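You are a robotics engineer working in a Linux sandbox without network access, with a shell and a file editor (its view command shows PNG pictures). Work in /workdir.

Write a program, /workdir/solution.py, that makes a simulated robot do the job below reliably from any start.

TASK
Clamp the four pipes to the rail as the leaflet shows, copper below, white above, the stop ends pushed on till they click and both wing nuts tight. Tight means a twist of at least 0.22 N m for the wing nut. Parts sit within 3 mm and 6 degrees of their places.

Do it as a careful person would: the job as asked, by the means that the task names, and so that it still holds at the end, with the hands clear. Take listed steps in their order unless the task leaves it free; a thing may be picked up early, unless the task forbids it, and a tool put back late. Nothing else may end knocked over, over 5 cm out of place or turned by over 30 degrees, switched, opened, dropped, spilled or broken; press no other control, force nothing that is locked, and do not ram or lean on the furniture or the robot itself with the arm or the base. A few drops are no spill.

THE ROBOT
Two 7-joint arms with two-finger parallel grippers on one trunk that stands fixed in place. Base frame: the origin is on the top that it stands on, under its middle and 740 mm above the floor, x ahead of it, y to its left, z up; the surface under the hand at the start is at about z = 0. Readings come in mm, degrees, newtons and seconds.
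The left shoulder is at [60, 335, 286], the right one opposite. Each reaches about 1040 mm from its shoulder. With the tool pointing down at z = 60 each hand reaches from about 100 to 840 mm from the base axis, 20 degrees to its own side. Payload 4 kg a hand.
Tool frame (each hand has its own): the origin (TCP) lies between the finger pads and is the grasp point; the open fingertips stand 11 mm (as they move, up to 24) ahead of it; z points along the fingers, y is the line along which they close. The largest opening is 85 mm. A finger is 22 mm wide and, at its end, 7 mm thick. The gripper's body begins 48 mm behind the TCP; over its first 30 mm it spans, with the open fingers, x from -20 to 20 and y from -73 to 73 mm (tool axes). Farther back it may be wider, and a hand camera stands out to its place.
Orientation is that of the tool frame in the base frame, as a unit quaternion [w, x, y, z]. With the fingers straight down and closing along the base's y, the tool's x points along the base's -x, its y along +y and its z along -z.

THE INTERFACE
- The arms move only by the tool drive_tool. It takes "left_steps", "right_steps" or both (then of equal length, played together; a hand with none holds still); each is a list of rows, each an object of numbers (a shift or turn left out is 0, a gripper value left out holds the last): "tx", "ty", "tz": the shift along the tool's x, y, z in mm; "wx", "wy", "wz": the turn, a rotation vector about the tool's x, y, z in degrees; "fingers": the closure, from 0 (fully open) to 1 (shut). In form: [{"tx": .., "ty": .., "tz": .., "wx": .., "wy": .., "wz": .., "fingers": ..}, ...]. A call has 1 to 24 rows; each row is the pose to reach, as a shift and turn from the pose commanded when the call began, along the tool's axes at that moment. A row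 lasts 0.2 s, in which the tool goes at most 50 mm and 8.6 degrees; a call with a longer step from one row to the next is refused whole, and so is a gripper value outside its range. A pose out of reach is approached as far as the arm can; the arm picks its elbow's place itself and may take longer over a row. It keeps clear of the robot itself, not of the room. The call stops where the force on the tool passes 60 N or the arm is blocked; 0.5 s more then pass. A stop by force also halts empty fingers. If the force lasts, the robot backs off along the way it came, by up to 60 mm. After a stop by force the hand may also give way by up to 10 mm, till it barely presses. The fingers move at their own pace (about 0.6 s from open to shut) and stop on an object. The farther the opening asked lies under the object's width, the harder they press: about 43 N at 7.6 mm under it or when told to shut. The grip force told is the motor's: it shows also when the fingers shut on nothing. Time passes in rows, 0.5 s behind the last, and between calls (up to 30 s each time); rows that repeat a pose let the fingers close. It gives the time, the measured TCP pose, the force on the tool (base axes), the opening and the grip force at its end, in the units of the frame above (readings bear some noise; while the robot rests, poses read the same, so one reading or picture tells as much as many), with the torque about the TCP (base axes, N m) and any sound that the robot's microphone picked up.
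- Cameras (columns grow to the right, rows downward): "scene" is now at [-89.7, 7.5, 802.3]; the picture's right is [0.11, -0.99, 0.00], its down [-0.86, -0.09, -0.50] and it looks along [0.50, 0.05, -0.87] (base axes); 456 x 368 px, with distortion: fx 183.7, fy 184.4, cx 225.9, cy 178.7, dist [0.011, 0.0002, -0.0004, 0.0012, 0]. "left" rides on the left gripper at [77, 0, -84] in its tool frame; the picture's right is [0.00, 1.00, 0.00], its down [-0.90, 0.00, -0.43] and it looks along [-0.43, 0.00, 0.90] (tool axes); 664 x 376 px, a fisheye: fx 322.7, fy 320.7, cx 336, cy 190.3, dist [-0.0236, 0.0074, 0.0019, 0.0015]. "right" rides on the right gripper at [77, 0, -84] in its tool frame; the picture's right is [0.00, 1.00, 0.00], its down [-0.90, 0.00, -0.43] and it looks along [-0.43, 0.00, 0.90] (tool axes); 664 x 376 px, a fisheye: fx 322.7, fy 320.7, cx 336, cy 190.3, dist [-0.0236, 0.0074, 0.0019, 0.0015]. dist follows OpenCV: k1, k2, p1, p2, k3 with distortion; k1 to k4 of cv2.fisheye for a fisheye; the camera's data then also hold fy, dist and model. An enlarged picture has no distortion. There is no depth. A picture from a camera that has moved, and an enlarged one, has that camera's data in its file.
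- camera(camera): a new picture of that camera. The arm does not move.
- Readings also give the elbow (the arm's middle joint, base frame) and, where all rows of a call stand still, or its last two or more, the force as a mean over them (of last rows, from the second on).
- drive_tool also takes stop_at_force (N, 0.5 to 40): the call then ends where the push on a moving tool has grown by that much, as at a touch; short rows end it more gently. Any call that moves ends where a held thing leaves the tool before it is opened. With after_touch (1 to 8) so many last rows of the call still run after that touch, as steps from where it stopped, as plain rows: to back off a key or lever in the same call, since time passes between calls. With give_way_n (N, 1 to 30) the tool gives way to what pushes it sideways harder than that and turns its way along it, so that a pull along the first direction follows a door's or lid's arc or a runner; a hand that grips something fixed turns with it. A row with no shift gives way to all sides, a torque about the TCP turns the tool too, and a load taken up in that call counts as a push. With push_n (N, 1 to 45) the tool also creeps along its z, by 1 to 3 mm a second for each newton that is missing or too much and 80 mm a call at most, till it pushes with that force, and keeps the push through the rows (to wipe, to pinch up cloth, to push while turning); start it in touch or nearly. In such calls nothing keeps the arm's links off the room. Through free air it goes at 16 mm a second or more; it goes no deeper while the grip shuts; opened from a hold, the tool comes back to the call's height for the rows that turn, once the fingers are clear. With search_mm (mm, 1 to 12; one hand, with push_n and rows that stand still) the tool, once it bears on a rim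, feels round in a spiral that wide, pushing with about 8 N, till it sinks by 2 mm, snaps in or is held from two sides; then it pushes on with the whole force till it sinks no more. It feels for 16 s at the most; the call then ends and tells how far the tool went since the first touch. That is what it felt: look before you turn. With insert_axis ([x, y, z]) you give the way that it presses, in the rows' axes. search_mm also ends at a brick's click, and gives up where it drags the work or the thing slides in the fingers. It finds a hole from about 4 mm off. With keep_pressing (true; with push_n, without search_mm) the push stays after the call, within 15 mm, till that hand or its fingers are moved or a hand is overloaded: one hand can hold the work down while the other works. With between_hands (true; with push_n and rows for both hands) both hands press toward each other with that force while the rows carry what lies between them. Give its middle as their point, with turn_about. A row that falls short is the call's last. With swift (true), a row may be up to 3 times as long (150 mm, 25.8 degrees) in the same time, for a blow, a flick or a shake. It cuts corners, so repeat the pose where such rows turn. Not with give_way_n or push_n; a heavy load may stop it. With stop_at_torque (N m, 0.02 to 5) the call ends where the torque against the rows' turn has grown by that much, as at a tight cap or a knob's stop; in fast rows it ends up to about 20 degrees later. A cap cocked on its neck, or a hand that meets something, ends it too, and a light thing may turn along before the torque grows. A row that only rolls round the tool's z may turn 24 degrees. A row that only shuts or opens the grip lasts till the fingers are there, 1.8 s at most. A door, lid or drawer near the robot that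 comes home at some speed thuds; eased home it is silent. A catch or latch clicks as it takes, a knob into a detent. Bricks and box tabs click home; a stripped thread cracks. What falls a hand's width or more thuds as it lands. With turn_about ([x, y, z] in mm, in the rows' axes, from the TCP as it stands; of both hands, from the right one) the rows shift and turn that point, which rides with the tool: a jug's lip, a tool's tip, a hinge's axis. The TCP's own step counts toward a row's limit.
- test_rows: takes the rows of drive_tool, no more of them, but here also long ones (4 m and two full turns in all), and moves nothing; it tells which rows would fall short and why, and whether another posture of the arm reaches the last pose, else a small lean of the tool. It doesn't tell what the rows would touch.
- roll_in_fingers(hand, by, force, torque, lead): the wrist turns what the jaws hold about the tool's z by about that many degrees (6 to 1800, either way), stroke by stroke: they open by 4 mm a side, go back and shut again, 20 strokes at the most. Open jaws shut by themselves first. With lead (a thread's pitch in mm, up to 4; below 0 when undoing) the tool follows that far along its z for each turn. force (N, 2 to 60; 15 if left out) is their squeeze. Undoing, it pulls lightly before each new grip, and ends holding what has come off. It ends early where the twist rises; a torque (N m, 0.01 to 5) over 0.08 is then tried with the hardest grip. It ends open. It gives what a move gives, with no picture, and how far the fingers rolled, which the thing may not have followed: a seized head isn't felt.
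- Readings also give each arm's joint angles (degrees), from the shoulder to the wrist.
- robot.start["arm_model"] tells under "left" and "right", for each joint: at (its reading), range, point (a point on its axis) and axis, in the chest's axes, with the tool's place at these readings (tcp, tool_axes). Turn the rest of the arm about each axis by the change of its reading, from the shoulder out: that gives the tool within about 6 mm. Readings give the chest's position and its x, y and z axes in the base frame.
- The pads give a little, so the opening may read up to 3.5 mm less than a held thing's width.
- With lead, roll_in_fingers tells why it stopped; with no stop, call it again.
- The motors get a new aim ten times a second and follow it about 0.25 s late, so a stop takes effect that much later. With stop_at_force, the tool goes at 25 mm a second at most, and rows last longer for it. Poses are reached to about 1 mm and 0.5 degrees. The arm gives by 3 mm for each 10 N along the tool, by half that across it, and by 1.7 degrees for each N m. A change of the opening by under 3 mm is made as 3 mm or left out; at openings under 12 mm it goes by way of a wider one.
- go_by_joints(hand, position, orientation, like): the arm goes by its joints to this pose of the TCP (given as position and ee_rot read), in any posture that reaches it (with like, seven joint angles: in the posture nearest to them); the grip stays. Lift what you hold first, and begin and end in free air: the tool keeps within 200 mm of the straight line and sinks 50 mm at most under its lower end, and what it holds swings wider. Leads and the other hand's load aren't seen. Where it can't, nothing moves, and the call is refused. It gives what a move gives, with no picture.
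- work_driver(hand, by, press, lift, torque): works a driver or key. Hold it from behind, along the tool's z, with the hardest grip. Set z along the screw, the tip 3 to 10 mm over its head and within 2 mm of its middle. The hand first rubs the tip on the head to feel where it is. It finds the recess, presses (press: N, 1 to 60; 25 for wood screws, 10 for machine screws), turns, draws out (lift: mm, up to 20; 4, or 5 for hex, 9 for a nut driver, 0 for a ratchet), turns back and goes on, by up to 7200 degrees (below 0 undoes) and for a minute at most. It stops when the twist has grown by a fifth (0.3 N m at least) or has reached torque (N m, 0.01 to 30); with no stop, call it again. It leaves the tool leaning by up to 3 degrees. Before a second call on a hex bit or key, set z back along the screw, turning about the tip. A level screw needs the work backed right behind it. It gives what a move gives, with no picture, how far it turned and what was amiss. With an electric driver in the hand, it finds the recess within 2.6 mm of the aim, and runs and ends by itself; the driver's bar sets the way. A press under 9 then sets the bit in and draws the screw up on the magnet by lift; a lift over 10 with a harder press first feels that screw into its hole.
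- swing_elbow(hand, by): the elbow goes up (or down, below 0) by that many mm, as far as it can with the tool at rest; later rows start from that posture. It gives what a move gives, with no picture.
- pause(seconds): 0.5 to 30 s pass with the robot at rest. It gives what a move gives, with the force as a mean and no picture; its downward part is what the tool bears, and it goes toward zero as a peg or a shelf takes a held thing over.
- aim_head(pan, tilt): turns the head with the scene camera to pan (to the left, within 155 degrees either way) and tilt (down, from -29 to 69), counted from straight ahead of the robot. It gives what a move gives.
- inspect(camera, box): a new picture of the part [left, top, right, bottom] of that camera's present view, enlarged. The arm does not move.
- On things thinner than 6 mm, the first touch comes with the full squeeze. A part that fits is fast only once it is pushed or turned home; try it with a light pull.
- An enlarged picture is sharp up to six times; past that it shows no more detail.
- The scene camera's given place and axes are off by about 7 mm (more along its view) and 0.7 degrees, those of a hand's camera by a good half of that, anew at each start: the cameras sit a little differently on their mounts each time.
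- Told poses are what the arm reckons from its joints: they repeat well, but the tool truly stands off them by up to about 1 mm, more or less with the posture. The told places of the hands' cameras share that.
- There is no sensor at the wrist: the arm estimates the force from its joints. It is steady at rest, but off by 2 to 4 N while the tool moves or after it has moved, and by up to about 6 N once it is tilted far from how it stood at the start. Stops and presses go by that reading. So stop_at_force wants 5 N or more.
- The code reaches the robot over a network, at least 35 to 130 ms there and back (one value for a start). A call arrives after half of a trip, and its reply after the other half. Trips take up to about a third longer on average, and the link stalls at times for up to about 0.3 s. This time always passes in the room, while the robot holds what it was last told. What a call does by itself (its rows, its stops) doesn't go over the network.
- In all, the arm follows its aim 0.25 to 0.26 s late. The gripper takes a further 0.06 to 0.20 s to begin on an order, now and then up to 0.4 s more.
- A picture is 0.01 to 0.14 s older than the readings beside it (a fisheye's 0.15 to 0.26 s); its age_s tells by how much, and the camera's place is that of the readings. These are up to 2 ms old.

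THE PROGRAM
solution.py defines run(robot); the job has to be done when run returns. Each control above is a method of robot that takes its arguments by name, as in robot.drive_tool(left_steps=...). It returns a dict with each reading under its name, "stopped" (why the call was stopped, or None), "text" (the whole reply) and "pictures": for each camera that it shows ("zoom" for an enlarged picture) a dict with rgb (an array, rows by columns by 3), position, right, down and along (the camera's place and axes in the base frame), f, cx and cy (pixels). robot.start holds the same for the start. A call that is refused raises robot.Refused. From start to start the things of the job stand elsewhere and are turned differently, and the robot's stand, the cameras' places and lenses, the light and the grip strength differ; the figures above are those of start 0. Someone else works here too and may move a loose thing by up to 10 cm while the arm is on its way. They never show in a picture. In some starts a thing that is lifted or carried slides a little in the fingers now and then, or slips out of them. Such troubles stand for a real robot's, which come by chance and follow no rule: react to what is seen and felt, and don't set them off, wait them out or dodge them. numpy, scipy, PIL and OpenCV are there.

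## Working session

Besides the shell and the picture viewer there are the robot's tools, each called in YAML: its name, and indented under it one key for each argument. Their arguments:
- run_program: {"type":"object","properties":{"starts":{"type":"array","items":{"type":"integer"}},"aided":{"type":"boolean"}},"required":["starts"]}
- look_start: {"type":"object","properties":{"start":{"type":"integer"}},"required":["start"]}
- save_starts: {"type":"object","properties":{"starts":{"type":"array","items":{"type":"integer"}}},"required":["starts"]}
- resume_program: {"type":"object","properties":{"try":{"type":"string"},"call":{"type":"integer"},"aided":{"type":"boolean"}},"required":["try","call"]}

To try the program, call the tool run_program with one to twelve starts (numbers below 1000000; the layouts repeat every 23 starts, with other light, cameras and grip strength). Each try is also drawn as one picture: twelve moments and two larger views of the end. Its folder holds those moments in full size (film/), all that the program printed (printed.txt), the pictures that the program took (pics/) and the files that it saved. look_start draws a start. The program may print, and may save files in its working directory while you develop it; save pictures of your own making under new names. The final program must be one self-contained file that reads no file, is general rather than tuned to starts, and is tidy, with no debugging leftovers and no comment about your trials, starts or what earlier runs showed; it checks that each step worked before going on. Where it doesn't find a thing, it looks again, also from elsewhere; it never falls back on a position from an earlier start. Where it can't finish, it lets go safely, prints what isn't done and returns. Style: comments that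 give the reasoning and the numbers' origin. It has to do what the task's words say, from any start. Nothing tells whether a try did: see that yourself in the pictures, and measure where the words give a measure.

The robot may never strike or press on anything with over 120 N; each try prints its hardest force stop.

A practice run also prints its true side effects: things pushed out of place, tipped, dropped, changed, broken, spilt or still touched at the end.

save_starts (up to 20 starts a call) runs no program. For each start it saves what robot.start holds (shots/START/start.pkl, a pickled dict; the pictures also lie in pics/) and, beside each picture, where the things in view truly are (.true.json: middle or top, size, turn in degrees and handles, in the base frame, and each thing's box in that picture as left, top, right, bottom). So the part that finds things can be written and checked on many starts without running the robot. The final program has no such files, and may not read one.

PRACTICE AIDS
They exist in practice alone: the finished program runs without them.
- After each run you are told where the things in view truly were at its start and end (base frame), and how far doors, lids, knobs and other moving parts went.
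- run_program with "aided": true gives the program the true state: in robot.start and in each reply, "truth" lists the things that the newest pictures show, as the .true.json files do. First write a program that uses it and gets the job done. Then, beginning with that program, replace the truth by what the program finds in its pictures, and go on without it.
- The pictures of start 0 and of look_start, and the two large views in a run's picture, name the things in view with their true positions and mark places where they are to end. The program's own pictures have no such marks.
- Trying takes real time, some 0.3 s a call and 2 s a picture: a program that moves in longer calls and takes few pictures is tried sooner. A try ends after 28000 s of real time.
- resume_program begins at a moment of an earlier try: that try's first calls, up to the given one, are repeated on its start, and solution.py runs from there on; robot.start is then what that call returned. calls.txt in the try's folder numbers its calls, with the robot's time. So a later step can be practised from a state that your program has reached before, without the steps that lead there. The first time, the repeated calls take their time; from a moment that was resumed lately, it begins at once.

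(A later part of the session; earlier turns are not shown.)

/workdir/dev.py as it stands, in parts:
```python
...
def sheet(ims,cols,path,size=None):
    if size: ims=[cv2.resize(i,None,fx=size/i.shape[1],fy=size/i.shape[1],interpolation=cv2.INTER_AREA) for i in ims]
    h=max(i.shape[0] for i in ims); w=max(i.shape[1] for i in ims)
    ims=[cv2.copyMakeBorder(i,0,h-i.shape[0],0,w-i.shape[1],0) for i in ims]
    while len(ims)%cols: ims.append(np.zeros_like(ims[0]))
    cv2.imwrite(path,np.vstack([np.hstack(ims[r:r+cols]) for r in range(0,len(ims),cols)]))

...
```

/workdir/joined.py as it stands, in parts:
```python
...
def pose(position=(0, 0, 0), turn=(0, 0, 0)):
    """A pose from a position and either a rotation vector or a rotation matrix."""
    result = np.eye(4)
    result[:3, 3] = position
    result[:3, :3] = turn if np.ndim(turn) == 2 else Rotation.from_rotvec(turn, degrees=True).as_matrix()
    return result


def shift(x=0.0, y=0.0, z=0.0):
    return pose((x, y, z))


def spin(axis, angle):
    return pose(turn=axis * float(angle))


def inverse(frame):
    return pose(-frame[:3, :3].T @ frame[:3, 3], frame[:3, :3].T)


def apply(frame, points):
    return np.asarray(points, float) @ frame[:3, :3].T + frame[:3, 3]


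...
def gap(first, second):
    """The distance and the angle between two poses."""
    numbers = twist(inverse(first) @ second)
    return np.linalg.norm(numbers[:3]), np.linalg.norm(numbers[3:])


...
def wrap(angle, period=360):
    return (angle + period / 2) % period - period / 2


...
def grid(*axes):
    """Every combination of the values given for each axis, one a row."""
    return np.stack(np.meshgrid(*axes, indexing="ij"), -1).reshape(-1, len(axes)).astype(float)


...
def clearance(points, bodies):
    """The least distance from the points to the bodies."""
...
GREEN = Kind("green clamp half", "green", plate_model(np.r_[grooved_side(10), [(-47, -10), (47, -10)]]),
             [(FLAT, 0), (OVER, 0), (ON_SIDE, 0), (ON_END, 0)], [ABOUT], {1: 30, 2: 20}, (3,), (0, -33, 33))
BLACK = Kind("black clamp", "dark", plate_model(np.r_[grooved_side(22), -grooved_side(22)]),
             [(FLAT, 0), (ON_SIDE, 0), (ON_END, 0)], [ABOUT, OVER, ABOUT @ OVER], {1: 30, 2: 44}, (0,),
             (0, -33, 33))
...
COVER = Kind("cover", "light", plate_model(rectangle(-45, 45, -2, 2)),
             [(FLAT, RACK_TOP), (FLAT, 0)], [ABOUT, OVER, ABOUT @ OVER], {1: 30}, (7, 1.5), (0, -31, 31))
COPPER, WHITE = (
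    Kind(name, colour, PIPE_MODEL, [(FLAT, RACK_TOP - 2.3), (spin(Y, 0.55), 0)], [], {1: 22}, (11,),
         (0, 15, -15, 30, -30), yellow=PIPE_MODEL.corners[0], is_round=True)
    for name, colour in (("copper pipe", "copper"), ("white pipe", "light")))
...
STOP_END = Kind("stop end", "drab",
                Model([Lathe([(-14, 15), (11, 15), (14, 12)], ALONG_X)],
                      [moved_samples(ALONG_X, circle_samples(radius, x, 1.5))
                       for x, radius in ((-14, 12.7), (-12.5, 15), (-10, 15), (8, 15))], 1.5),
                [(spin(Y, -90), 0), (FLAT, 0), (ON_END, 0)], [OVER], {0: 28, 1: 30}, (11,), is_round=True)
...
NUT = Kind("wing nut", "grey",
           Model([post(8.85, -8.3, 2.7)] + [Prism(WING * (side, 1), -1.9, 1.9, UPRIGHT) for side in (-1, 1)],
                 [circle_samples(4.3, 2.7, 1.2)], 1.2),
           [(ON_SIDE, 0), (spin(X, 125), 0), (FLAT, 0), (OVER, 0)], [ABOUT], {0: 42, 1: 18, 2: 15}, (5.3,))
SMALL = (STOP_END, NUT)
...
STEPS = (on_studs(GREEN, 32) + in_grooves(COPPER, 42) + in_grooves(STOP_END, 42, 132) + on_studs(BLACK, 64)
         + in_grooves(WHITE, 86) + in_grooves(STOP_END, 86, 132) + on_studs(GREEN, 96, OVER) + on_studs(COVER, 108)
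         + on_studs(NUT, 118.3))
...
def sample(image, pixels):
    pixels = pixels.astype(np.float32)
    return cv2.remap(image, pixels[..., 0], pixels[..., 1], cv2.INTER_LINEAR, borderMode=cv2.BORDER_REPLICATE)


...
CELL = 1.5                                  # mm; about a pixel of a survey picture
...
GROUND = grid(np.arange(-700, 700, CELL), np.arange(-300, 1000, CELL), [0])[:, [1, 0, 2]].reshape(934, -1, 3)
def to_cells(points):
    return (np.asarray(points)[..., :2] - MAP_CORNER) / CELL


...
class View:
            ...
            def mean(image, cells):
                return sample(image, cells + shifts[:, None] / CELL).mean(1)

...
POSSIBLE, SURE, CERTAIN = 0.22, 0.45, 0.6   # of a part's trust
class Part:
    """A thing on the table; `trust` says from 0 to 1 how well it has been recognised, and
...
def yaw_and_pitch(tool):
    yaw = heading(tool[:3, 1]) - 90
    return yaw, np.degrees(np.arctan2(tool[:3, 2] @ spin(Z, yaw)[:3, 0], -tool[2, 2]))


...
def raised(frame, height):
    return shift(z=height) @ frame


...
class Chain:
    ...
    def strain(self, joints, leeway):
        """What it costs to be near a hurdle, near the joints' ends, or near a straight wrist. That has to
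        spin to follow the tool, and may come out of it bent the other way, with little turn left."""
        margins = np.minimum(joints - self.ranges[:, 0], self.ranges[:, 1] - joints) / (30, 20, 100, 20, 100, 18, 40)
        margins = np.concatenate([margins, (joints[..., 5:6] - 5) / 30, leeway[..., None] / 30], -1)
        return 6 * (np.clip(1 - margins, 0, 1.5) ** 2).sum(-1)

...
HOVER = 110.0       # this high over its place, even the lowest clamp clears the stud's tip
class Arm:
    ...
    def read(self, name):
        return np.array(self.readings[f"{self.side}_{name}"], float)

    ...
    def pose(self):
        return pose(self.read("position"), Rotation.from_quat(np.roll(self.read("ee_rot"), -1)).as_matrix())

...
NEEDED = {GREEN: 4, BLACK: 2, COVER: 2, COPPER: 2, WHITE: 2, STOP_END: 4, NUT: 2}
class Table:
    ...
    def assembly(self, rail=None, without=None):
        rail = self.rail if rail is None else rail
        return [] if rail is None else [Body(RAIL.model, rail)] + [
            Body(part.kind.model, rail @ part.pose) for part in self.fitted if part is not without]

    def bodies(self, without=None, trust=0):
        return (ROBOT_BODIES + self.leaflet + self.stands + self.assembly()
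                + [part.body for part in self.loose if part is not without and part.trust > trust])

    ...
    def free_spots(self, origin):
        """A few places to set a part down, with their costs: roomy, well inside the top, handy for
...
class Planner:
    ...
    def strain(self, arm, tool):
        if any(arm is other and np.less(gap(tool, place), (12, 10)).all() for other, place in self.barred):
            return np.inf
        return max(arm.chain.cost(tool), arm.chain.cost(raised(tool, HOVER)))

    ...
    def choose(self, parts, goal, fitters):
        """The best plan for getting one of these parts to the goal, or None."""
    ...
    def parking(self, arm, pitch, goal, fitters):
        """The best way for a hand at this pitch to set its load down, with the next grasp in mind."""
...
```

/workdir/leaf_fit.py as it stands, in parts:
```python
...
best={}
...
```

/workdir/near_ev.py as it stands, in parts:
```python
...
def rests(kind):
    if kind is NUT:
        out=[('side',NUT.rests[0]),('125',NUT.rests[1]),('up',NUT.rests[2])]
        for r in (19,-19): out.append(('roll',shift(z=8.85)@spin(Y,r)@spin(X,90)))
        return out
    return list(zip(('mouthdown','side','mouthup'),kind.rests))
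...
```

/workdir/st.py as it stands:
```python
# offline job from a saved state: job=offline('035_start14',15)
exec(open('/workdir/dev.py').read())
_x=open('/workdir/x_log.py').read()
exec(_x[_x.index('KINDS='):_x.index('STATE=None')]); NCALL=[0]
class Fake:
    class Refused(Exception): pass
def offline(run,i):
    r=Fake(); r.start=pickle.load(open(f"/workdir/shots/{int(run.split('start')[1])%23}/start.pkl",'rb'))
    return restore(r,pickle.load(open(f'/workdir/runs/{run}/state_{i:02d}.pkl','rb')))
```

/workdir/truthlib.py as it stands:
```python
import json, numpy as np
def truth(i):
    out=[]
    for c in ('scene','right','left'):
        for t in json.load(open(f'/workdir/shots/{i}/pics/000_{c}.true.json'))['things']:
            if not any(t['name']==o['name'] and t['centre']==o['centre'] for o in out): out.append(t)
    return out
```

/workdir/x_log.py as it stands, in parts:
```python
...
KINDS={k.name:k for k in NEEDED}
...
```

View /workdir/m.png

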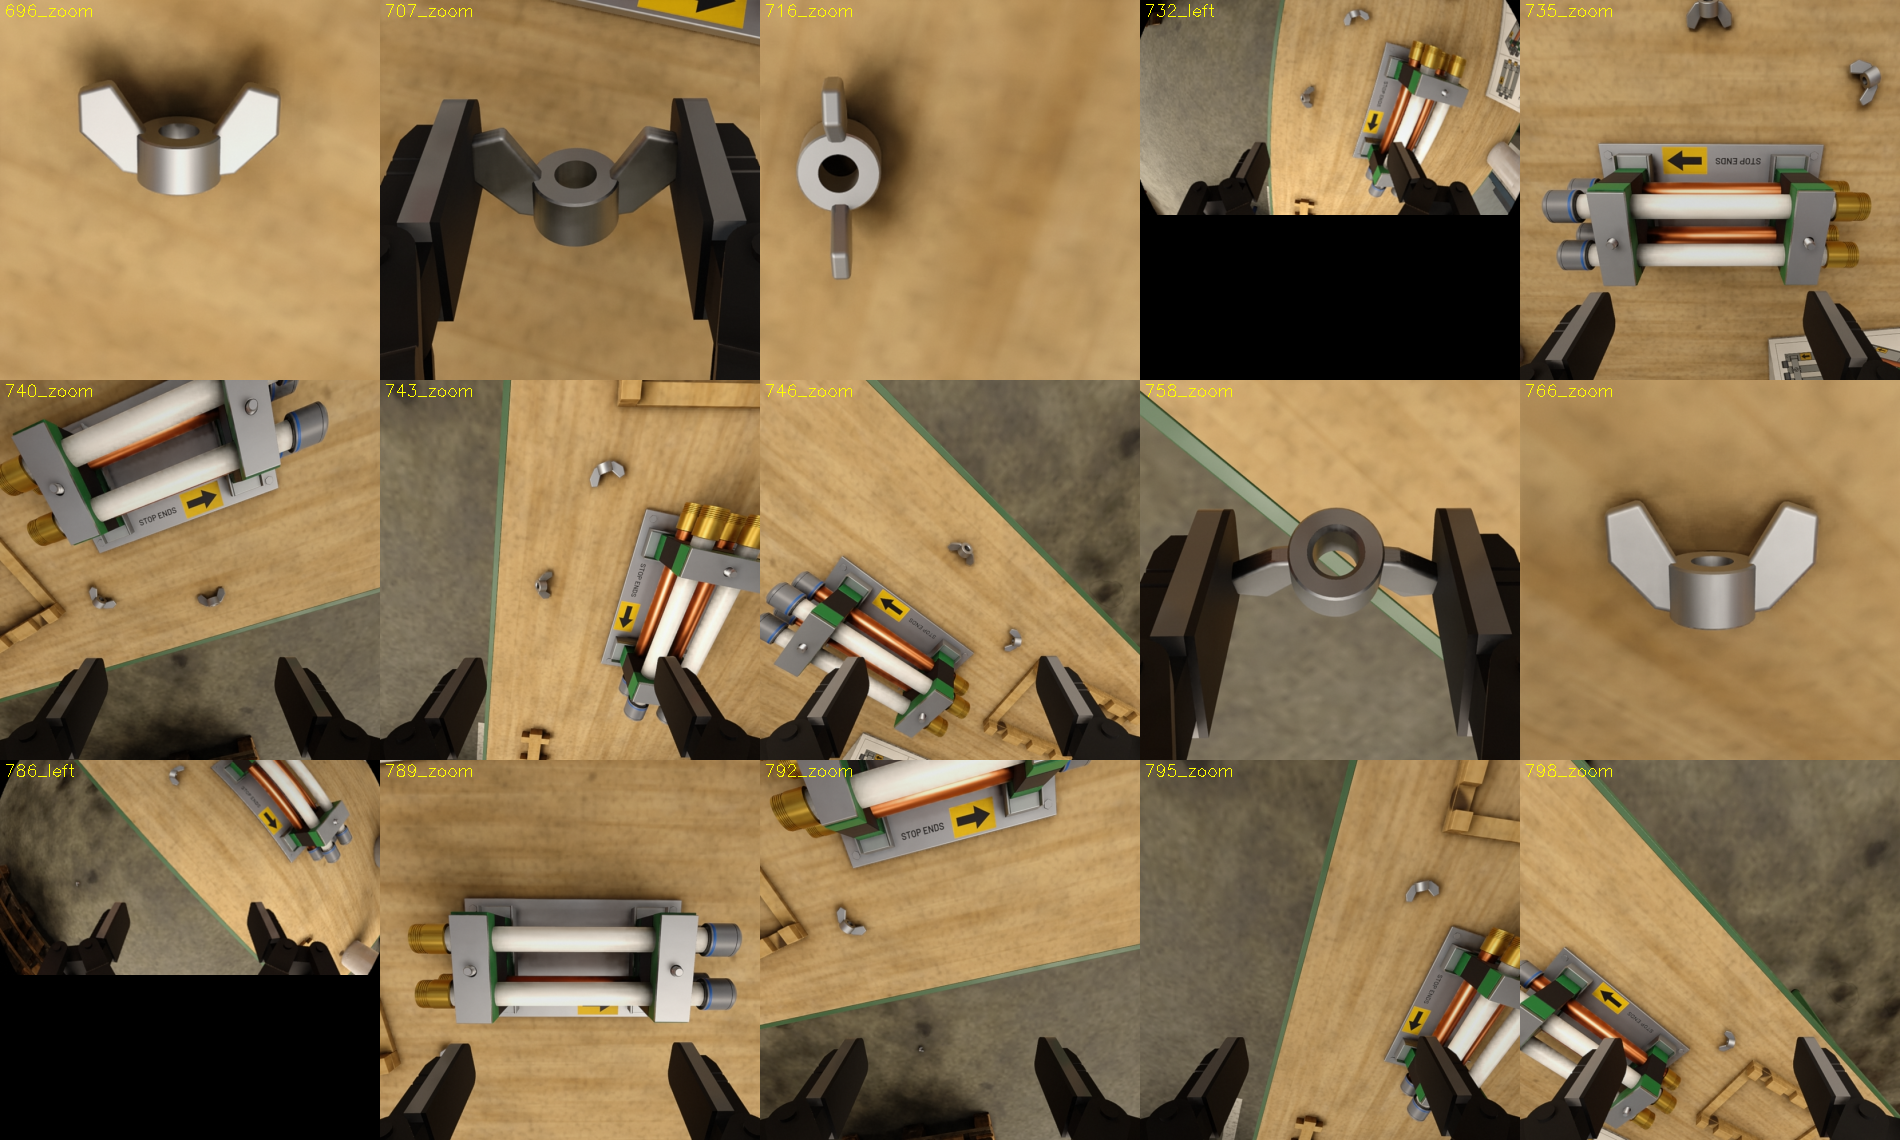

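```bash
cd /workdir && for f in runs/0{35,36,37,38,39,40,41,43,44,45,46,47,48}_*/printed.txt; do [ -f $f ] && awk -v F=$(echo $f | cut -d/ -f2) '/\] pick /{p=$0; n=0} /\] (set down|in hand)/{n=n "," $3} /!!/{h=$0} /SETBACK.*slipped/{print F, substr(p,1,110), "|", n, "|", $1,$2, "|", h; h=""}' $f; done 2>/dev/null | sed 's/  */ /g' | cut -c1-230
```

```text
035_start10 [116 207s] pick right green clamp half 5.97 [175.08 1.42 33.22] [-144.05 30. ] 50 True | 0 | [122 221s] | !! 122 drive_tool None stopped in row 4 (right hand): the held thing left the tool; the commanded pose is now th
035_start10 [635 1066s] pick right cover 1.82 [171.35 195.35 38.43] [-137.49 0. ] 40 True | 0 | [644 1080s] | !! 644 drive_tool thud stopped in row 6 (right hand): the held thing left the tool; the commanded pose is now the measur
035_start10 [657 1091s] pick right cover 0.89 [263.08 50.38 24.43] [-133.56 0. ] 40 True | 0 | [666 1104s] | !! 666 drive_tool None stopped in row 5 (right hand): the held thing left the tool; the commanded pose is now the measure
035_start13 [108 191s] pick right green clamp half 2.85 [346.72 147.32 30.93] [-105.09 0. ] 50 True | 0 | [114 201s] | !! 114 drive_tool None stopped in row 4 (right hand): the held thing left the tool; the commanded pose is now t
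035_start13 [606 970s] pick right green clamp half 1.4 [ 49.09 183.76 30.93] [-116.61 0. ] 50 True | 0 | [890 1521s] | !! 890 drive_tool thud stopped in row 12 (right hand): the held thing left the tool; the commanded pose is now 
035_start14 [290 490s] pick right black clamp 0.27 [433.74 239.57 45.93] [-213.33 0. ] 50 True | 0 | [296 499s] | !! 296 drive_tool None stopped in row 4 (right hand): the held thing left the tool; the commanded pose is now the me
035_start14 [467 779s] pick right white pipe 0.97 [ 677.61 -326.77 38.19] [-146.66 0. ] 42 True | 0 | [473 791s] | !! 473 drive_tool None stopped in row 4 (right hand): the held thing left the tool; the commanded pose is now the m
038_start19 [441 800s] pick right stop end 6.77 [ 627.06 -115.49 26. ] [-34.02 45. ] 50 False | 0,set | [449 815s] | !! 449 drive_tool thud stopped in row 20 (right hand): the held thing left the tool; the commanded pose is now th
038_start20 [362 596s] pick right white pipe 1.72 [ 768.3 -342.28 38.19] [-153.31 0. ] 42 True | 0 | [368 608s] | !! 368 drive_tool None stopped in row 4 (right hand): the held thing left the tool; the commanded pose is now the me
038_start22 [616 990s] pick left wing nut 6.28 [541.97 -20.09 24.96] [ 52.57 -45. ] 62 False | 0 | [622 1000s] | !! 622 drive_tool None stopped in row 3 (left hand): the held thing left the tool; the commanded pose is now the meas
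039_start8 [266 444s] pick right black clamp 12.29 [318.28 16.55 45.93] [-15.18 0. ] 50 False | 0 | [272 454s] | !! 272 drive_tool None stopped in row 4 (right hand): the held thing left the tool; the commanded pose is now the mea
041_start15 [682 1027s] pick left wing nut 8.32 [524.53 80.57 22.89] [-69.85 0. ] 52 False | 0,set,in | [697 1054s] | 
041_start40 [308 517s] pick right black clamp 0.27 [383.98 113.35 45.93] [-234.15 0. ] 50 True | 0 | [315 528s] | !! 315 drive_tool None stopped in row 4 (right hand): the held thing left the tool; the commanded pose is now the me
041_start44 [218 414s] pick right copper pipe 1.01 [ 661.8 -268.56 38.19] [-135.59 0. ] 42 True | 0 | [224 426s] | !! 224 drive_tool None stopped in row 4 (right hand): the held thing left the tool; the commanded pose is now the m
041_start44 [805 1365s] pick left wing nut 9.12 [ 384.35 -232.6 22.9 ] [-90.01 0. ] 52 False | 0,set,in | [819 1392s] | !! 760 drive_tool None stopped in row 1 (right hand): the held thing left the tool; the commanded pose is now 
041_start6 [235 361s] pick left wing nut 8.28 [510.27 -5.28 22.97] [59.83 0. ] 52 False | 0,set,in | [248 382s] | !! 111 drive_tool None stopped in row 1 (left hand): the held thing left the tool; the commanded pose is now the mea
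041_start6 [541 868s] pick right wing nut 8.28 [504.76 1.54 22.95] [-60.19 0. ] 52 False | 0,set | [551 882s] | !! 551 drive_tool thud stopped in row 4 (right hand): the held thing left the tool; the commanded pose is now the meas
043_start6 [847 1413s] pick left wing nut 18.28 [ 188.77 -178.47 23.2 ] [-149.59 0. ] 52 False | 0,set | [858 1442s] | !! 858 drive_tool thud stopped in row 17 (left hand): the held thing left the tool; the commanded pose is now t
044_start119 [444 725s] pick right stop end 6.78 [610.86 20.4 25.3 ] [-37.77 45. ] 50 False | 0,set,in | [454 741s] | !! 454 drive_tool thud stopped in row 3 (right hand): the held thing left the tool; the commanded pose is now th
044_start119 [534 858s] pick right stop end 6.78 [656.39 -34.11 25.3 ] [-224.45 -45. ] 50 False | 0,set | [543 879s] | !! 543 drive_tool thud stopped in row 13 (right hand): the held thing left the tool; the commanded pose is now 
044_start119 [733 1175s] pick left wing nut 11.59 [483.35 188.74 27.99] [-14.99 0. ] 52 False | 0,set | [745 1208s] | !! 745 drive_tool thud stopped in row 15 (left hand): the held thing left the tool; the commanded pose is now th
046_start125 [615 989s] pick right cover 3.71 [243.91 169.41 34.96] [-137.42 15. ] 50 True | 0 | [621 1000s] | !! 621 drive_tool None stopped in row 3 (right hand): the held thing left the tool; the commanded pose is now the measu
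046_start133 [586 984s] pick right cover 5.16 [ 96.7 204.8 34.96] [47.19 15. ] 50 True | 0 | [592 995s] | !! 592 drive_tool None stopped in row 4 (right hand): the held thing left the tool; the commanded pose is now the measured o
046_start144 [327 587s] pick right black clamp 0.59 [234.44 72.4 45.93] [-232.79 0. ] 50 True | 0 | [334 602s] | !! 334 drive_tool None stopped in row 4 (right hand): the held thing left the tool; the commanded pose is now the mea
048_start189 [389 729s] pick right white pipe 1.99 [ 781.01 -299.17 40.21] [-116.44 -15. ] 42 True | 0 | [396 742s] | !! 396 drive_tool None stopped in row 4 (right hand): the held thing left the tool; the commanded pose is now th
```

```bash
cd /workdir && cat > near2.py <<'E'
exec(open("/workdir/leaf_fit.py").read().split("if __name__")[0])
import truthlib,time
rng=np.random.default_rng(0)
for lay,run in sorted(best.items()):
    if lay%2!=int(sys.argv[1]): continue
    j=offline(run,0); T=j.table; T.fitted=[Part(k,g) for k,g in STEPS[:2]]
    for t in truthlib.truth(lay):
        if t['name']!='wing nut': continue
        p=min((p for p in T.loose if p.kind is NUT),key=lambda p:np.linalg.norm(p.pose[:2,3]-t['centre'][:2]))
        up=spin(Z,t['yaw']-90)[:3,0]
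        true=pose([*(np.array(t['centre'][:2])-2.7*up[:2]),0],Z*t['yaw'])@NUT.rests[0]
        c=clearance(apply(true,NUT.model.points),T.assembly())
        if c>25: continue
        print(lay,'est-true',(p.pose-true)[:2,3].round(),'up.up',round(p.pose[:3,2]@true[:3,2],2),'rail',(inverse(T.rail)@true)[:2,3].round(),'clear',round(c,1),end=' ')
        p.trust=1; p.guesses=[]; out=[]
        for _ in range(8):
            p.pose=shift(*rng.normal(0,.8,2))@pose(true[:3,3],spin(Z,rng.normal(0,2))[:3,:3]@true[:3,:3])
            pl=j.planner.choose([p],STEPS[-1][1],()); out.append(f"{pl.cost:.0f}/{pl.width}" if pl else 'NONE')
        print(*out,flush=True)
E
(python near2.py 0 > p0.txt &  python near2.py 1 > p1.txt; wait); cat p0.txt p1.txt
```

```text
0 est-true [ 5. -2.] up.up 1.0 rail [ -58. -102.] clear 12.4 19/15 19/15 19/15 19/15 19/15 19/15 19/15 19/15
4 est-true [1. 1.] up.up 1.0 rail [-150.  -36.] clear 12.1 23/42 23/15 23/42 23/15 23/15 23/15 23/42 23/15
8 est-true [-2.  5.] up.up 0.99 rail [-38. -83.] clear 1.0 24/42 24/15 24/15 24/15 24/15 24/15 24/42 24/15
10 est-true [3. 2.] up.up 1.0 rail [135.  79.] clear 2.2 20/15 20/15 20/15 20/15 20/15 20/15 20/15 20/15
5 est-true [-1. -0.] up.up 1.0 rail [141.  26.] clear 1.1 23/42 23/42 23/42 23/42 23/42 23/42 23/42 23/42
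7 est-true [ 1. -1.] up.up 0.99 rail [ 23. -91.] clear 4.1 22/42 22/42 22/42 22/42 22/42 22/42 22/42 21/42
19 est-true [0. 1.] up.up 0.99 rail [ 15. -85.] clear 1.1 23/42 23/42 23/42 23/42 23/42 23/42 23/42 23/42
21 est-true [ 0. -0.] up.up 1.0 rail [ 95. -81.] clear 1.1 25/42 26/42 28/42 26/42 27/42 25/42 NONE 26/42
21 est-true [-1.  0.] up.up 1.0 rail [142.  18.] clear 5.0 26/15 25/15 25/15 25/15 25/42 25/15 25/15 25/15
```

```bash
cd /workdir && cat > t.py <<'E'
exec(open("/workdir/st.py").read())
import truthlib
NAME={'green clamp half':GREEN,'black middle clamp':BLACK,'clamp cover plate':COVER,'copper pipe length':COPPER,'white pipe length':WHITE,'wing nut':NUT,'pipe stop end':STOP_END}
errs=[];n=0
for d in sorted(glob.glob('runs/04*_start*')):
    if not os.path.exists(d+'/state_00.pkl'): continue
    run=d[5:]; lay=int(run.split('start')[1])%23; S=pickle.load(open(d+'/state_00.pkl','rb')); n+=1
    L=[(KINDS[a],b,c) for a,b,c,_ in S['loose']]; out=[]
    for k in NEEDED:
        c=sum(a is k and t>SURE for a,_,t in L)
        if c!=NEEDED[k]: out.append(f"{k.name}:{c} {[(*b[:2,3].round().astype(int).tolist(),round(float(t),2)) for a,b,t in L if a is k]}")
    for t in truthlib.truth(lay):
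        k=NAME.get(t['name'])
        if k in SMALL:
            e,tr=min(((np.linalg.norm(b[:2,3]-t['centre'][:2]),tr) for a,b,tr in L if a is k),default=(999,0))
            errs.append(e)
            if e>9 or tr<.5: out.append(f"[{k.name} {t['centre'][:2]} err {e:.0f} trust {tr:.2f}]")
    if out: print(run,lay,*out)
print(n,np.percentile(errs,[50,90,99]))
E
python t.py | cut -c1-260
```

```text
041_start40 17 [wing nut [618.0, -65.0] err 9 trust 0.68]
043_start63 17 [wing nut [618.0, -65.0] err 10 trust 0.66]
044_start116 1 cover:3 [(296, 272, 0.9), (245, 311, 0.8), (808, -326, 0.56)] wing nut:3 [(618, -93, 0.67), (215, -426, 0.28), (389, 131, 0.74), (850, -285, 0.45)]
044_start117 2 cover:3 [(783, -330, 0.56), (257, 188, 0.97), (280, 123, 0.98)]
044_start119 4 [wing nut [490.0, 172.0] err 15 trust 0.55]
047_start152 14 cover:3 [(773, -352, 0.64), (209, 246, 0.96), (159, 292, 0.89)]
048_start173 12 [wing nut [504.0, 150.0] err 10 trust 0.55]
048_start189 5 cover:4 [(822, -263, 0.51), (783, -339, 0.49), (244, 220, 0.64), (218, 283, 0.91)] wing nut:3 [(607, -27, 0.84), (333, -33, 0.76), (793, -447, 0.45)]
37 [2.5  5.26 9.94]
```

```bash
cd /workdir && cat > park_ev.py <<'E'
exec(open("/workdir/leaf_fit.py").read().split("if __name__")[0])
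import time
rows=[]
for lay,run in sorted(best.items()):
    if lay%2!=int(sys.argv[1]): continue
    line=[]
    for step in (4,10,16):
        if not os.path.exists(f'runs/{run}/state_{step:02d}.pkl'): continue
        j=offline(run,step); T=j.table; kind,goal=STEPS[step]; fit=[j.pusher] if kind is STOP_END else j.arms
        edge=cv2.distanceTransform(T.top,cv2.DIST_L2,5)*CELL; E=lambda p:float(sample(edge,to_cells(p[:3,3])[None,None])[0,0])
        pl=j.planner.choose([p for p in T.loose if p.kind is kind],goal,fit)
        if not pl or pl.placement is not None: continue
        a=pl.arm; a.load=Part(kind,pl.hold); a.width=pl.width; a.aim=raised(pl.grasp,HOVER); T.loose.remove(pl.part)
        k=j.planner.parking(a,pl.last_pitch,goal,fit)
        if not k: line.append('NONE'); continue
        later=j.planner.choose([k.part],goal,fit)
        r=(E(pl.part.pose),E(k.part.pose),gap(pl.part.pose,k.part.pose)[0],abs(wrap(yaw_and_pitch(k.grasp)[0]-yaw_and_pitch(pl.grasp)[0])),j.planner.strain(a,k.grasp),later.cost)
        rows.append(r); line.append(f"{kind.name[0]} {k.part.pose[:2,3].round().astype(int).tolist()} e{r[0]:.0f}>{r[1]:.0f} d{r[2]:.0f} y{r[3]:.0f} s{r[4]:.1f} l{r[5]:.1f} |")
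    print(lay,*line,flush=True)
print('mean',np.mean(rows,0).round(1),'min edge',np.percentile(np.array(rows)[:,1],[0,25,50]).round())
E
time (python park_ev.py 0 > p0.txt &  python park_ev.py 1 > p1.txt; wait); cat p0.txt p1.txt
```

```text
0 s [650, -35] e129>59 d241 y3 s0.0 l2.6 | s [510, 70] e49>85 d38 y52 s0.0 l2.3 | w [475, 140] e49>60 d41 y53 s0.9 l2.3 |
2 s [440, 70] e322>82 d345 y9 s0.0 l2.3 | w [405, 105] e134>82 d242 y20 s0.1 l2.6 |
4 s [300, -175] e350>330 d52 y21 s3.9 l3.2 | s [545, 70] e46>59 d93 y28 s0.0 l2.9 | w [265, -175] e232>305 d105 y60 s4.6 l4.1 |
6 s [580, -70] e78>81 d18 y157 s0.0 l2.6 | s [545, 0] e57>57 d50 y0 s0.0 l2.4 |
8 s [405, 35] e114>132 d209 y133 s0.4 l2.3 | s [405, 70] e310>108 d453 y18 s0.2 l2.4 | w [440, 70] e83>83 d50 y0 s0.0 l2.4 |
10 s [545, -35] e105>85 d45 y171 s0.0 l2.5 | s [580, -35] e109>61 d94 y39 s0.0 l2.5 | w [335, 210] e60>60 d50 y60 s0.0 l2.3 |
12 s [265, -175] e84>304 d356 y10 s0.0 l3.0 | s [615, -35] e49>86 d37 y46 s0.0 l2.5 | w [230, 140] e42>231 d196 y42 s0.6 l2.5 |
14 s [475, 105] e86>85 d22 y45 s0.0 l2.2 | s [545, 70] e41>60 d281 y149 s0.0 l2.3 | w [545, 70] e97>60 d157 y5 s0.2 l2.5 |
16 s [230, -140] e124>304 d315 y7 s4.8 l2.8 | s [650, 245] e513>375 d236 y64 s0.0 l2.1 | w [405, 175] e366>442 d76 y136 s2.1 l2.8 |
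18 s [440, 0] e133>82 d53 y35 s0.3 l2.4 | s [405, 70] e51>57 d7 y11 s0.2 l2.4 | w [440, 35] e63>57 d120 y12 s0.2 l2.5 |
20 s [615, 0] e73>58 d40 y48 s0.0 l2.5 | w [615, 0] e92>58 d205 y3 s0.0 l2.6 |
22 s [440, 35] e130>109 d27 y159 s0.2 l4.3 | s [440, 70] e29>84 d296 y153 s0.0 l2.3 | w [405, 140] e92>60 d305 y95 s0.0 l2.8 |
mean [130.1 128.6 147.1  55.9   0.6   2.6] min edge [57. 60. 82.]
1 s [580, 35] e98>61 d62 y5 s0.0 l2.4 | s [230, -140] e344>304 d86 y26 s0.4 l1.1 | w [615, 0] e123>60 d93 y47 s0.0 l6.3 |
3 s [405, -70] e115>107 d40 y6 s2.7 l2.7 | w [370, 35] e97>58 d209 y30 s0.8 l2.7 |
5 s [230, -140] e360>305 d55 y8 s4.8 l2.7 | s [160, -105] e153>281 d344 y119 s0.9 l1.7 | w [475, 105] e58>83 d35 y30 s0.0 l2.3 |
7 s [545, 0] e325>59 d327 y10 s0.0 l2.4 | w [405, 105] e131>82 d70 y30 s0.0 l2.3 |
9 s [440, 105] e117>58 d268 y16 s0.0 l2.2 | s [440, 105] e136>58 d194 y5 s0.0 l2.2 | w [580, -35] e46>59 d52 y35 s0.0 l2.3 |
11 s [370, 105] e136>108 d40 y13 s0.1 l2.9 | w [545, 0] e104>58 d71 y97 s0.0 l2.3 |
13 s [440, 140] e112>84 d136 y38 s0.0 l2.8 | s [440, 140] e340>84 d371 y29 s0.0 l2.3 | w [545, 70] e42>60 d27 y0 s0.0 l2.3 |
15 s [440, 175] e109>61 d66 y37 s0.0 l2.4 | s [195, -105] e66>307 d429 y0 s0.0 l2.7 | w [405, 175] e131>86 d229 y47 s0.1 l2.7 |
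17 s [510, 0] e346>83 d329 y2 s0.0 l2.4 | s [440, 70] e54>83 d411 y157 s0.0 l2.3 | w [580, -35] e49>59 d40 y51 s0.0 l2.3 |
19 s [370, 105] e85>108 d204 y55 s0.0 l2.9 | s [440, 70] e79>83 d279 y163 s0.0 l2.3 | w [475, 70] e254>59 d280 y0 s0.4 l2.7 |
21 s [545, 35] e114>85 d36 y18 s0.0 l2.4 | s [440, 140] e363>85 d320 y51 s0.0 l2.3 | w [615, 0] e60>60 d50 y30 s0.0 l2.3 |
mean [151.5 104.3 171.8  38.5   0.3   2.5] min edge [58. 59. 83.]
real	2m37.615s
user	4m50.718s
sys	0m0.488s
```

```bash
cd /workdir && cat > t.py <<'E'
exec(open("/workdir/leaf_fit.py").read().split("if __name__")[0])
ims=[]
for lay,step in ((1,4),(1,16),(7,4),(9,10),(16,10),(18,4)):
    j=offline(best[lay],step); T=j.table
    im=np.dstack([T.top*60]*3).astype(np.uint8)
    for b,c in [(b,(0,200,255)) for b in T.bodies()]+[(T.workspace,(255,0,0))]:
        for q in to_cells(b.points): cv2.circle(im,tuple(int(x) for x in q),1,c,-1)
    for s in grid(np.arange(160,660,35),np.arange(-280,300,35)): cv2.circle(im,tuple(int(x) for x in to_cells(s)),1,(255,255,255),-1)
    for c,s in T.free_spots(np.array([450,0])): cv2.circle(im,tuple(int(x) for x in to_cells(s)),8,(0,255,0),2)
    ims.append(np.ascontiguousarray(im[100:830,130:800].transpose(1,0,2)[::-1,::-1]))
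sheet(ims,3,'m.png',560)
E
python t.py
```

```text
(no output)
```

View /workdir/m.png

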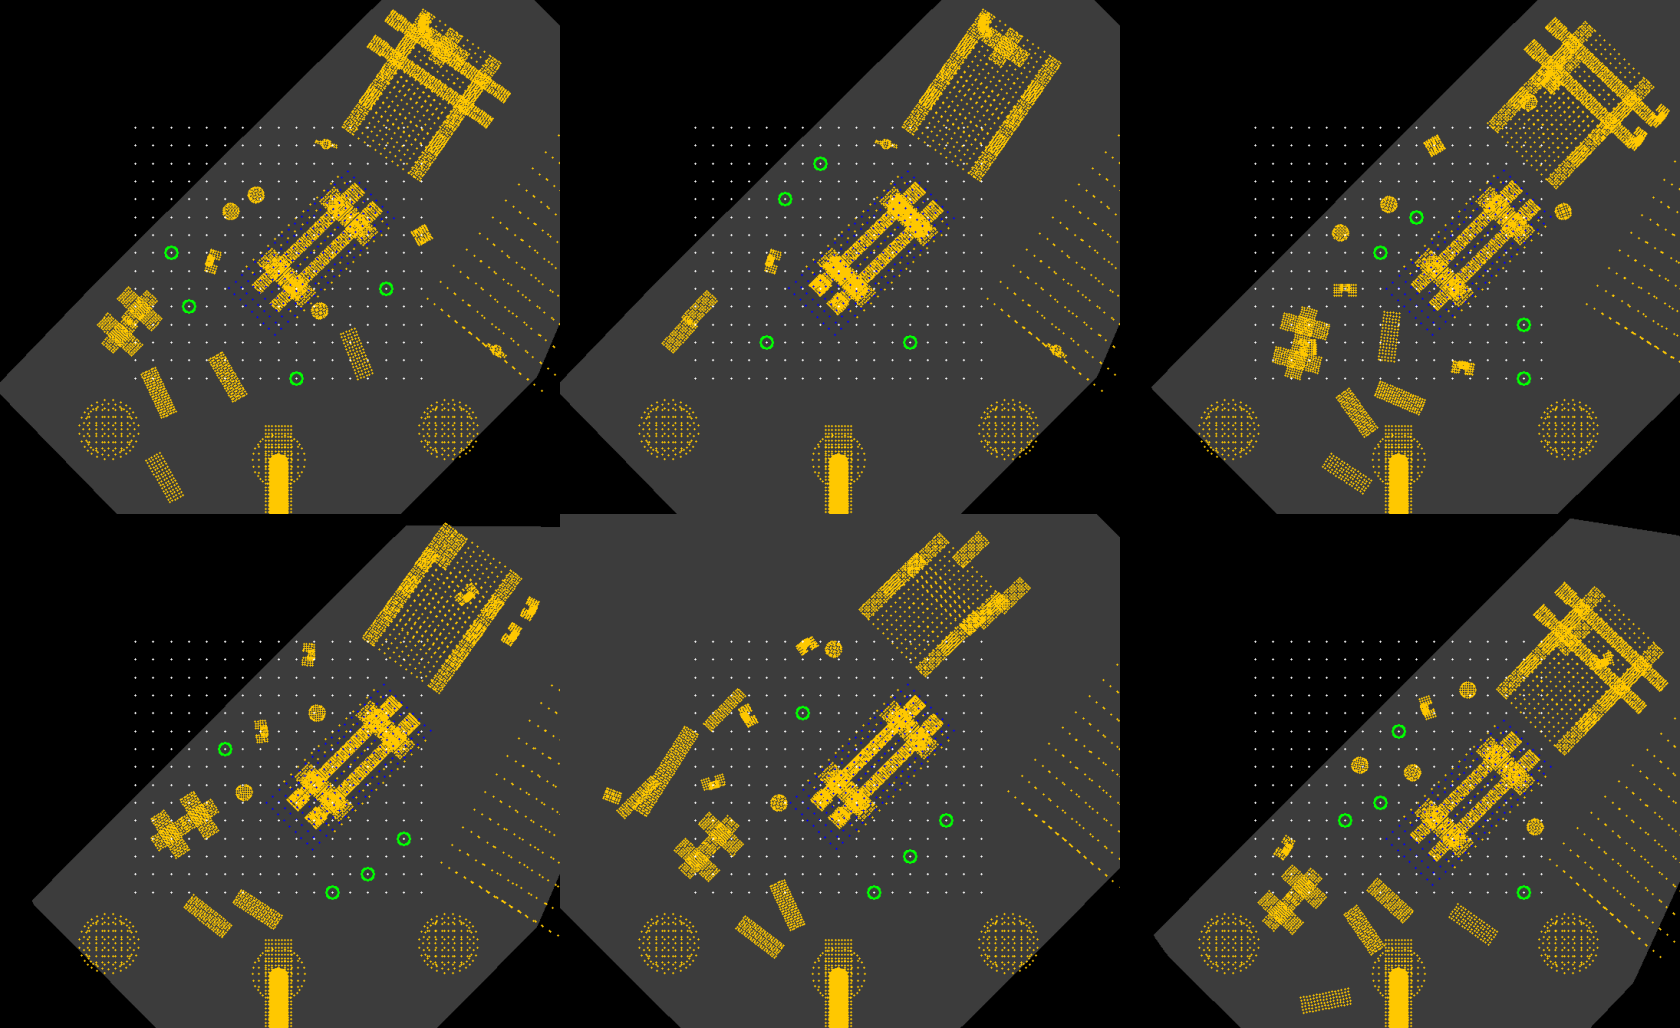

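```bash
cd /workdir && cat > t.py <<'E'
exec(open("/workdir/leaf_fit.py").read().split("if __name__")[0])
out={}
for d in sorted(glob.glob('runs/0[34]*_start*')):
    fs=sorted(glob.glob(d+'/state_*.pkl'))
    if not fs: continue
    lay=int(d.split('start')[1])%23; r=[]
    for f in (fs[0],fs[-1]):
        S=pickle.load(open(f,'rb')); sh=GROUND.shape[:2]; top=np.unpackbits(S['top'])[:sh[0]*sh[1]].reshape(sh)
        ys=np.arange(0,-700,-3.); v=sample(top,to_cells(apply(S['rail'],np.c_[0*ys,ys,0*ys]))[None])[0]
        r.append(int(-ys[np.argmin(v)]) if v.min()==0 else 999)
    out.setdefault(lay,[]).append(f"{d[5:8]}_{d.split('start')[1]}:{r[0]}/{r[1]}")
for l in sorted(out): print(l,*out[l])
E
python t.py; grep -h -A3 "set down" runs/04[3-8]*/printed.txt | grep "  short" | awk '{print $4}' | sort -n | awk '{a[NR]=$1} END{print NR, a[1],a[2],a[3],a[4],a[5],a[int(NR*.1)],a[int(NR/2)],a[int(NR*.9)],a[NR]}'
```

```text
0 030_0:258/258 032_0:258/258 044_115:258/258
1 033_1:255/255 044_116:258/258
2 033_2:258/258 044_117:255/255
3 033_3:255/255 044_118:255/255
4 034_4:255/255 039_4:258/258 041_27:255/255 044_119:255/255
5 034_5:255/255 039_5:255/255 044_120:255/255 046_143:255/255 047_166:258/258 048_189:255/255
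6 034_6:255/255 044_121:255/255 046_144:255/255 047_167:255/255
7 034_7:255/255 041_30:258/258 043_53:258/258 048_168:255/255
8 034_8:255/255 039_8:255/258 041_31:258/258 043_54:258/258 048_169:255/255
9 034_9:255/255 046_124:255/255 047_147:255/255
10 035_10:255/255 039_10:255/255 046_125:255/255 047_148:255/255
11 035_11:255/255 048_172:255/255
12 035_12:255/255 048_173:258/258
13 035_13:258/258 048_174:258/258
14 035_14:255/255 038_37:255/255 046_129:258/258 047_152:255/255
15 035_15:255/255 048_176:258/258
16 035_16:258/999
17 038_17:255/255 041_40:255/255 043_63:255/255
18 038_18:258/258 046_133:258/258 047_156:255/255
19 038_19:255/255 043_42:255/255
20 038_20:255/255 047_158:255/255
21 038_21:258/258 041_44:258/258 043_67:258/258
22 038_22:255/255
258 -3.68 -2.12 -1.96 -1.74 -1.57 -0.64 0.25 1.05 3.51
```

```bash
cd /workdir && cat > t.py <<'E'
exec(open("/workdir/leaf_fit.py").read().split("if __name__")[0])
sh=GROUND.shape[:2]; last=None; ims=[]
for f in sorted(glob.glob('runs/035_start16/state_*.pkl')):
    S=pickle.load(open(f,'rb')); top=np.unpackbits(S['top'])[:sh[0]*sh[1]].reshape(sh); bare=np.unpackbits(S['bare'])[:sh[0]*sh[1]].reshape(sh)
    if last is None or top.sum()>last*1.02:
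        print(f,S['call'],top.sum()); ims.append(np.ascontiguousarray(np.dstack([top*80,bare*160,top*0]).astype(np.uint8).transpose(1,0,2)[::-1,::-1]))
    last=top.sum()
sheet(ims,3,'m.png',500)
E
python t.py; ls runs/035_start16/pics | grep -E "(left|right).png" | tr '\n' ' '
```

```text
runs/035_start16/state_00.pkl 102 395324
runs/035_start16/state_10.pkl 456 591723
000_left.png 000_right.png 007_left.png 010_left.png 014_left.png 020_right.png 023_right.png 027_right.png 067_left.png 071_left.png 075_left.png 078_left.png 082_left.png 088_right.png 091_right.png 095_right.png 099_right.png 103_right.png 108_right.png 111_right.png 120_left.png 123_left.png 432_right.png 435_right.png 438_right.png 443_left.png 446_left.png 450_left.png 453_left.png 456_left.png 459_left.png 462_left.png 465_left.png 471_right.png 474_right.png 477_right.png 480_right.png 483_right.png 
```

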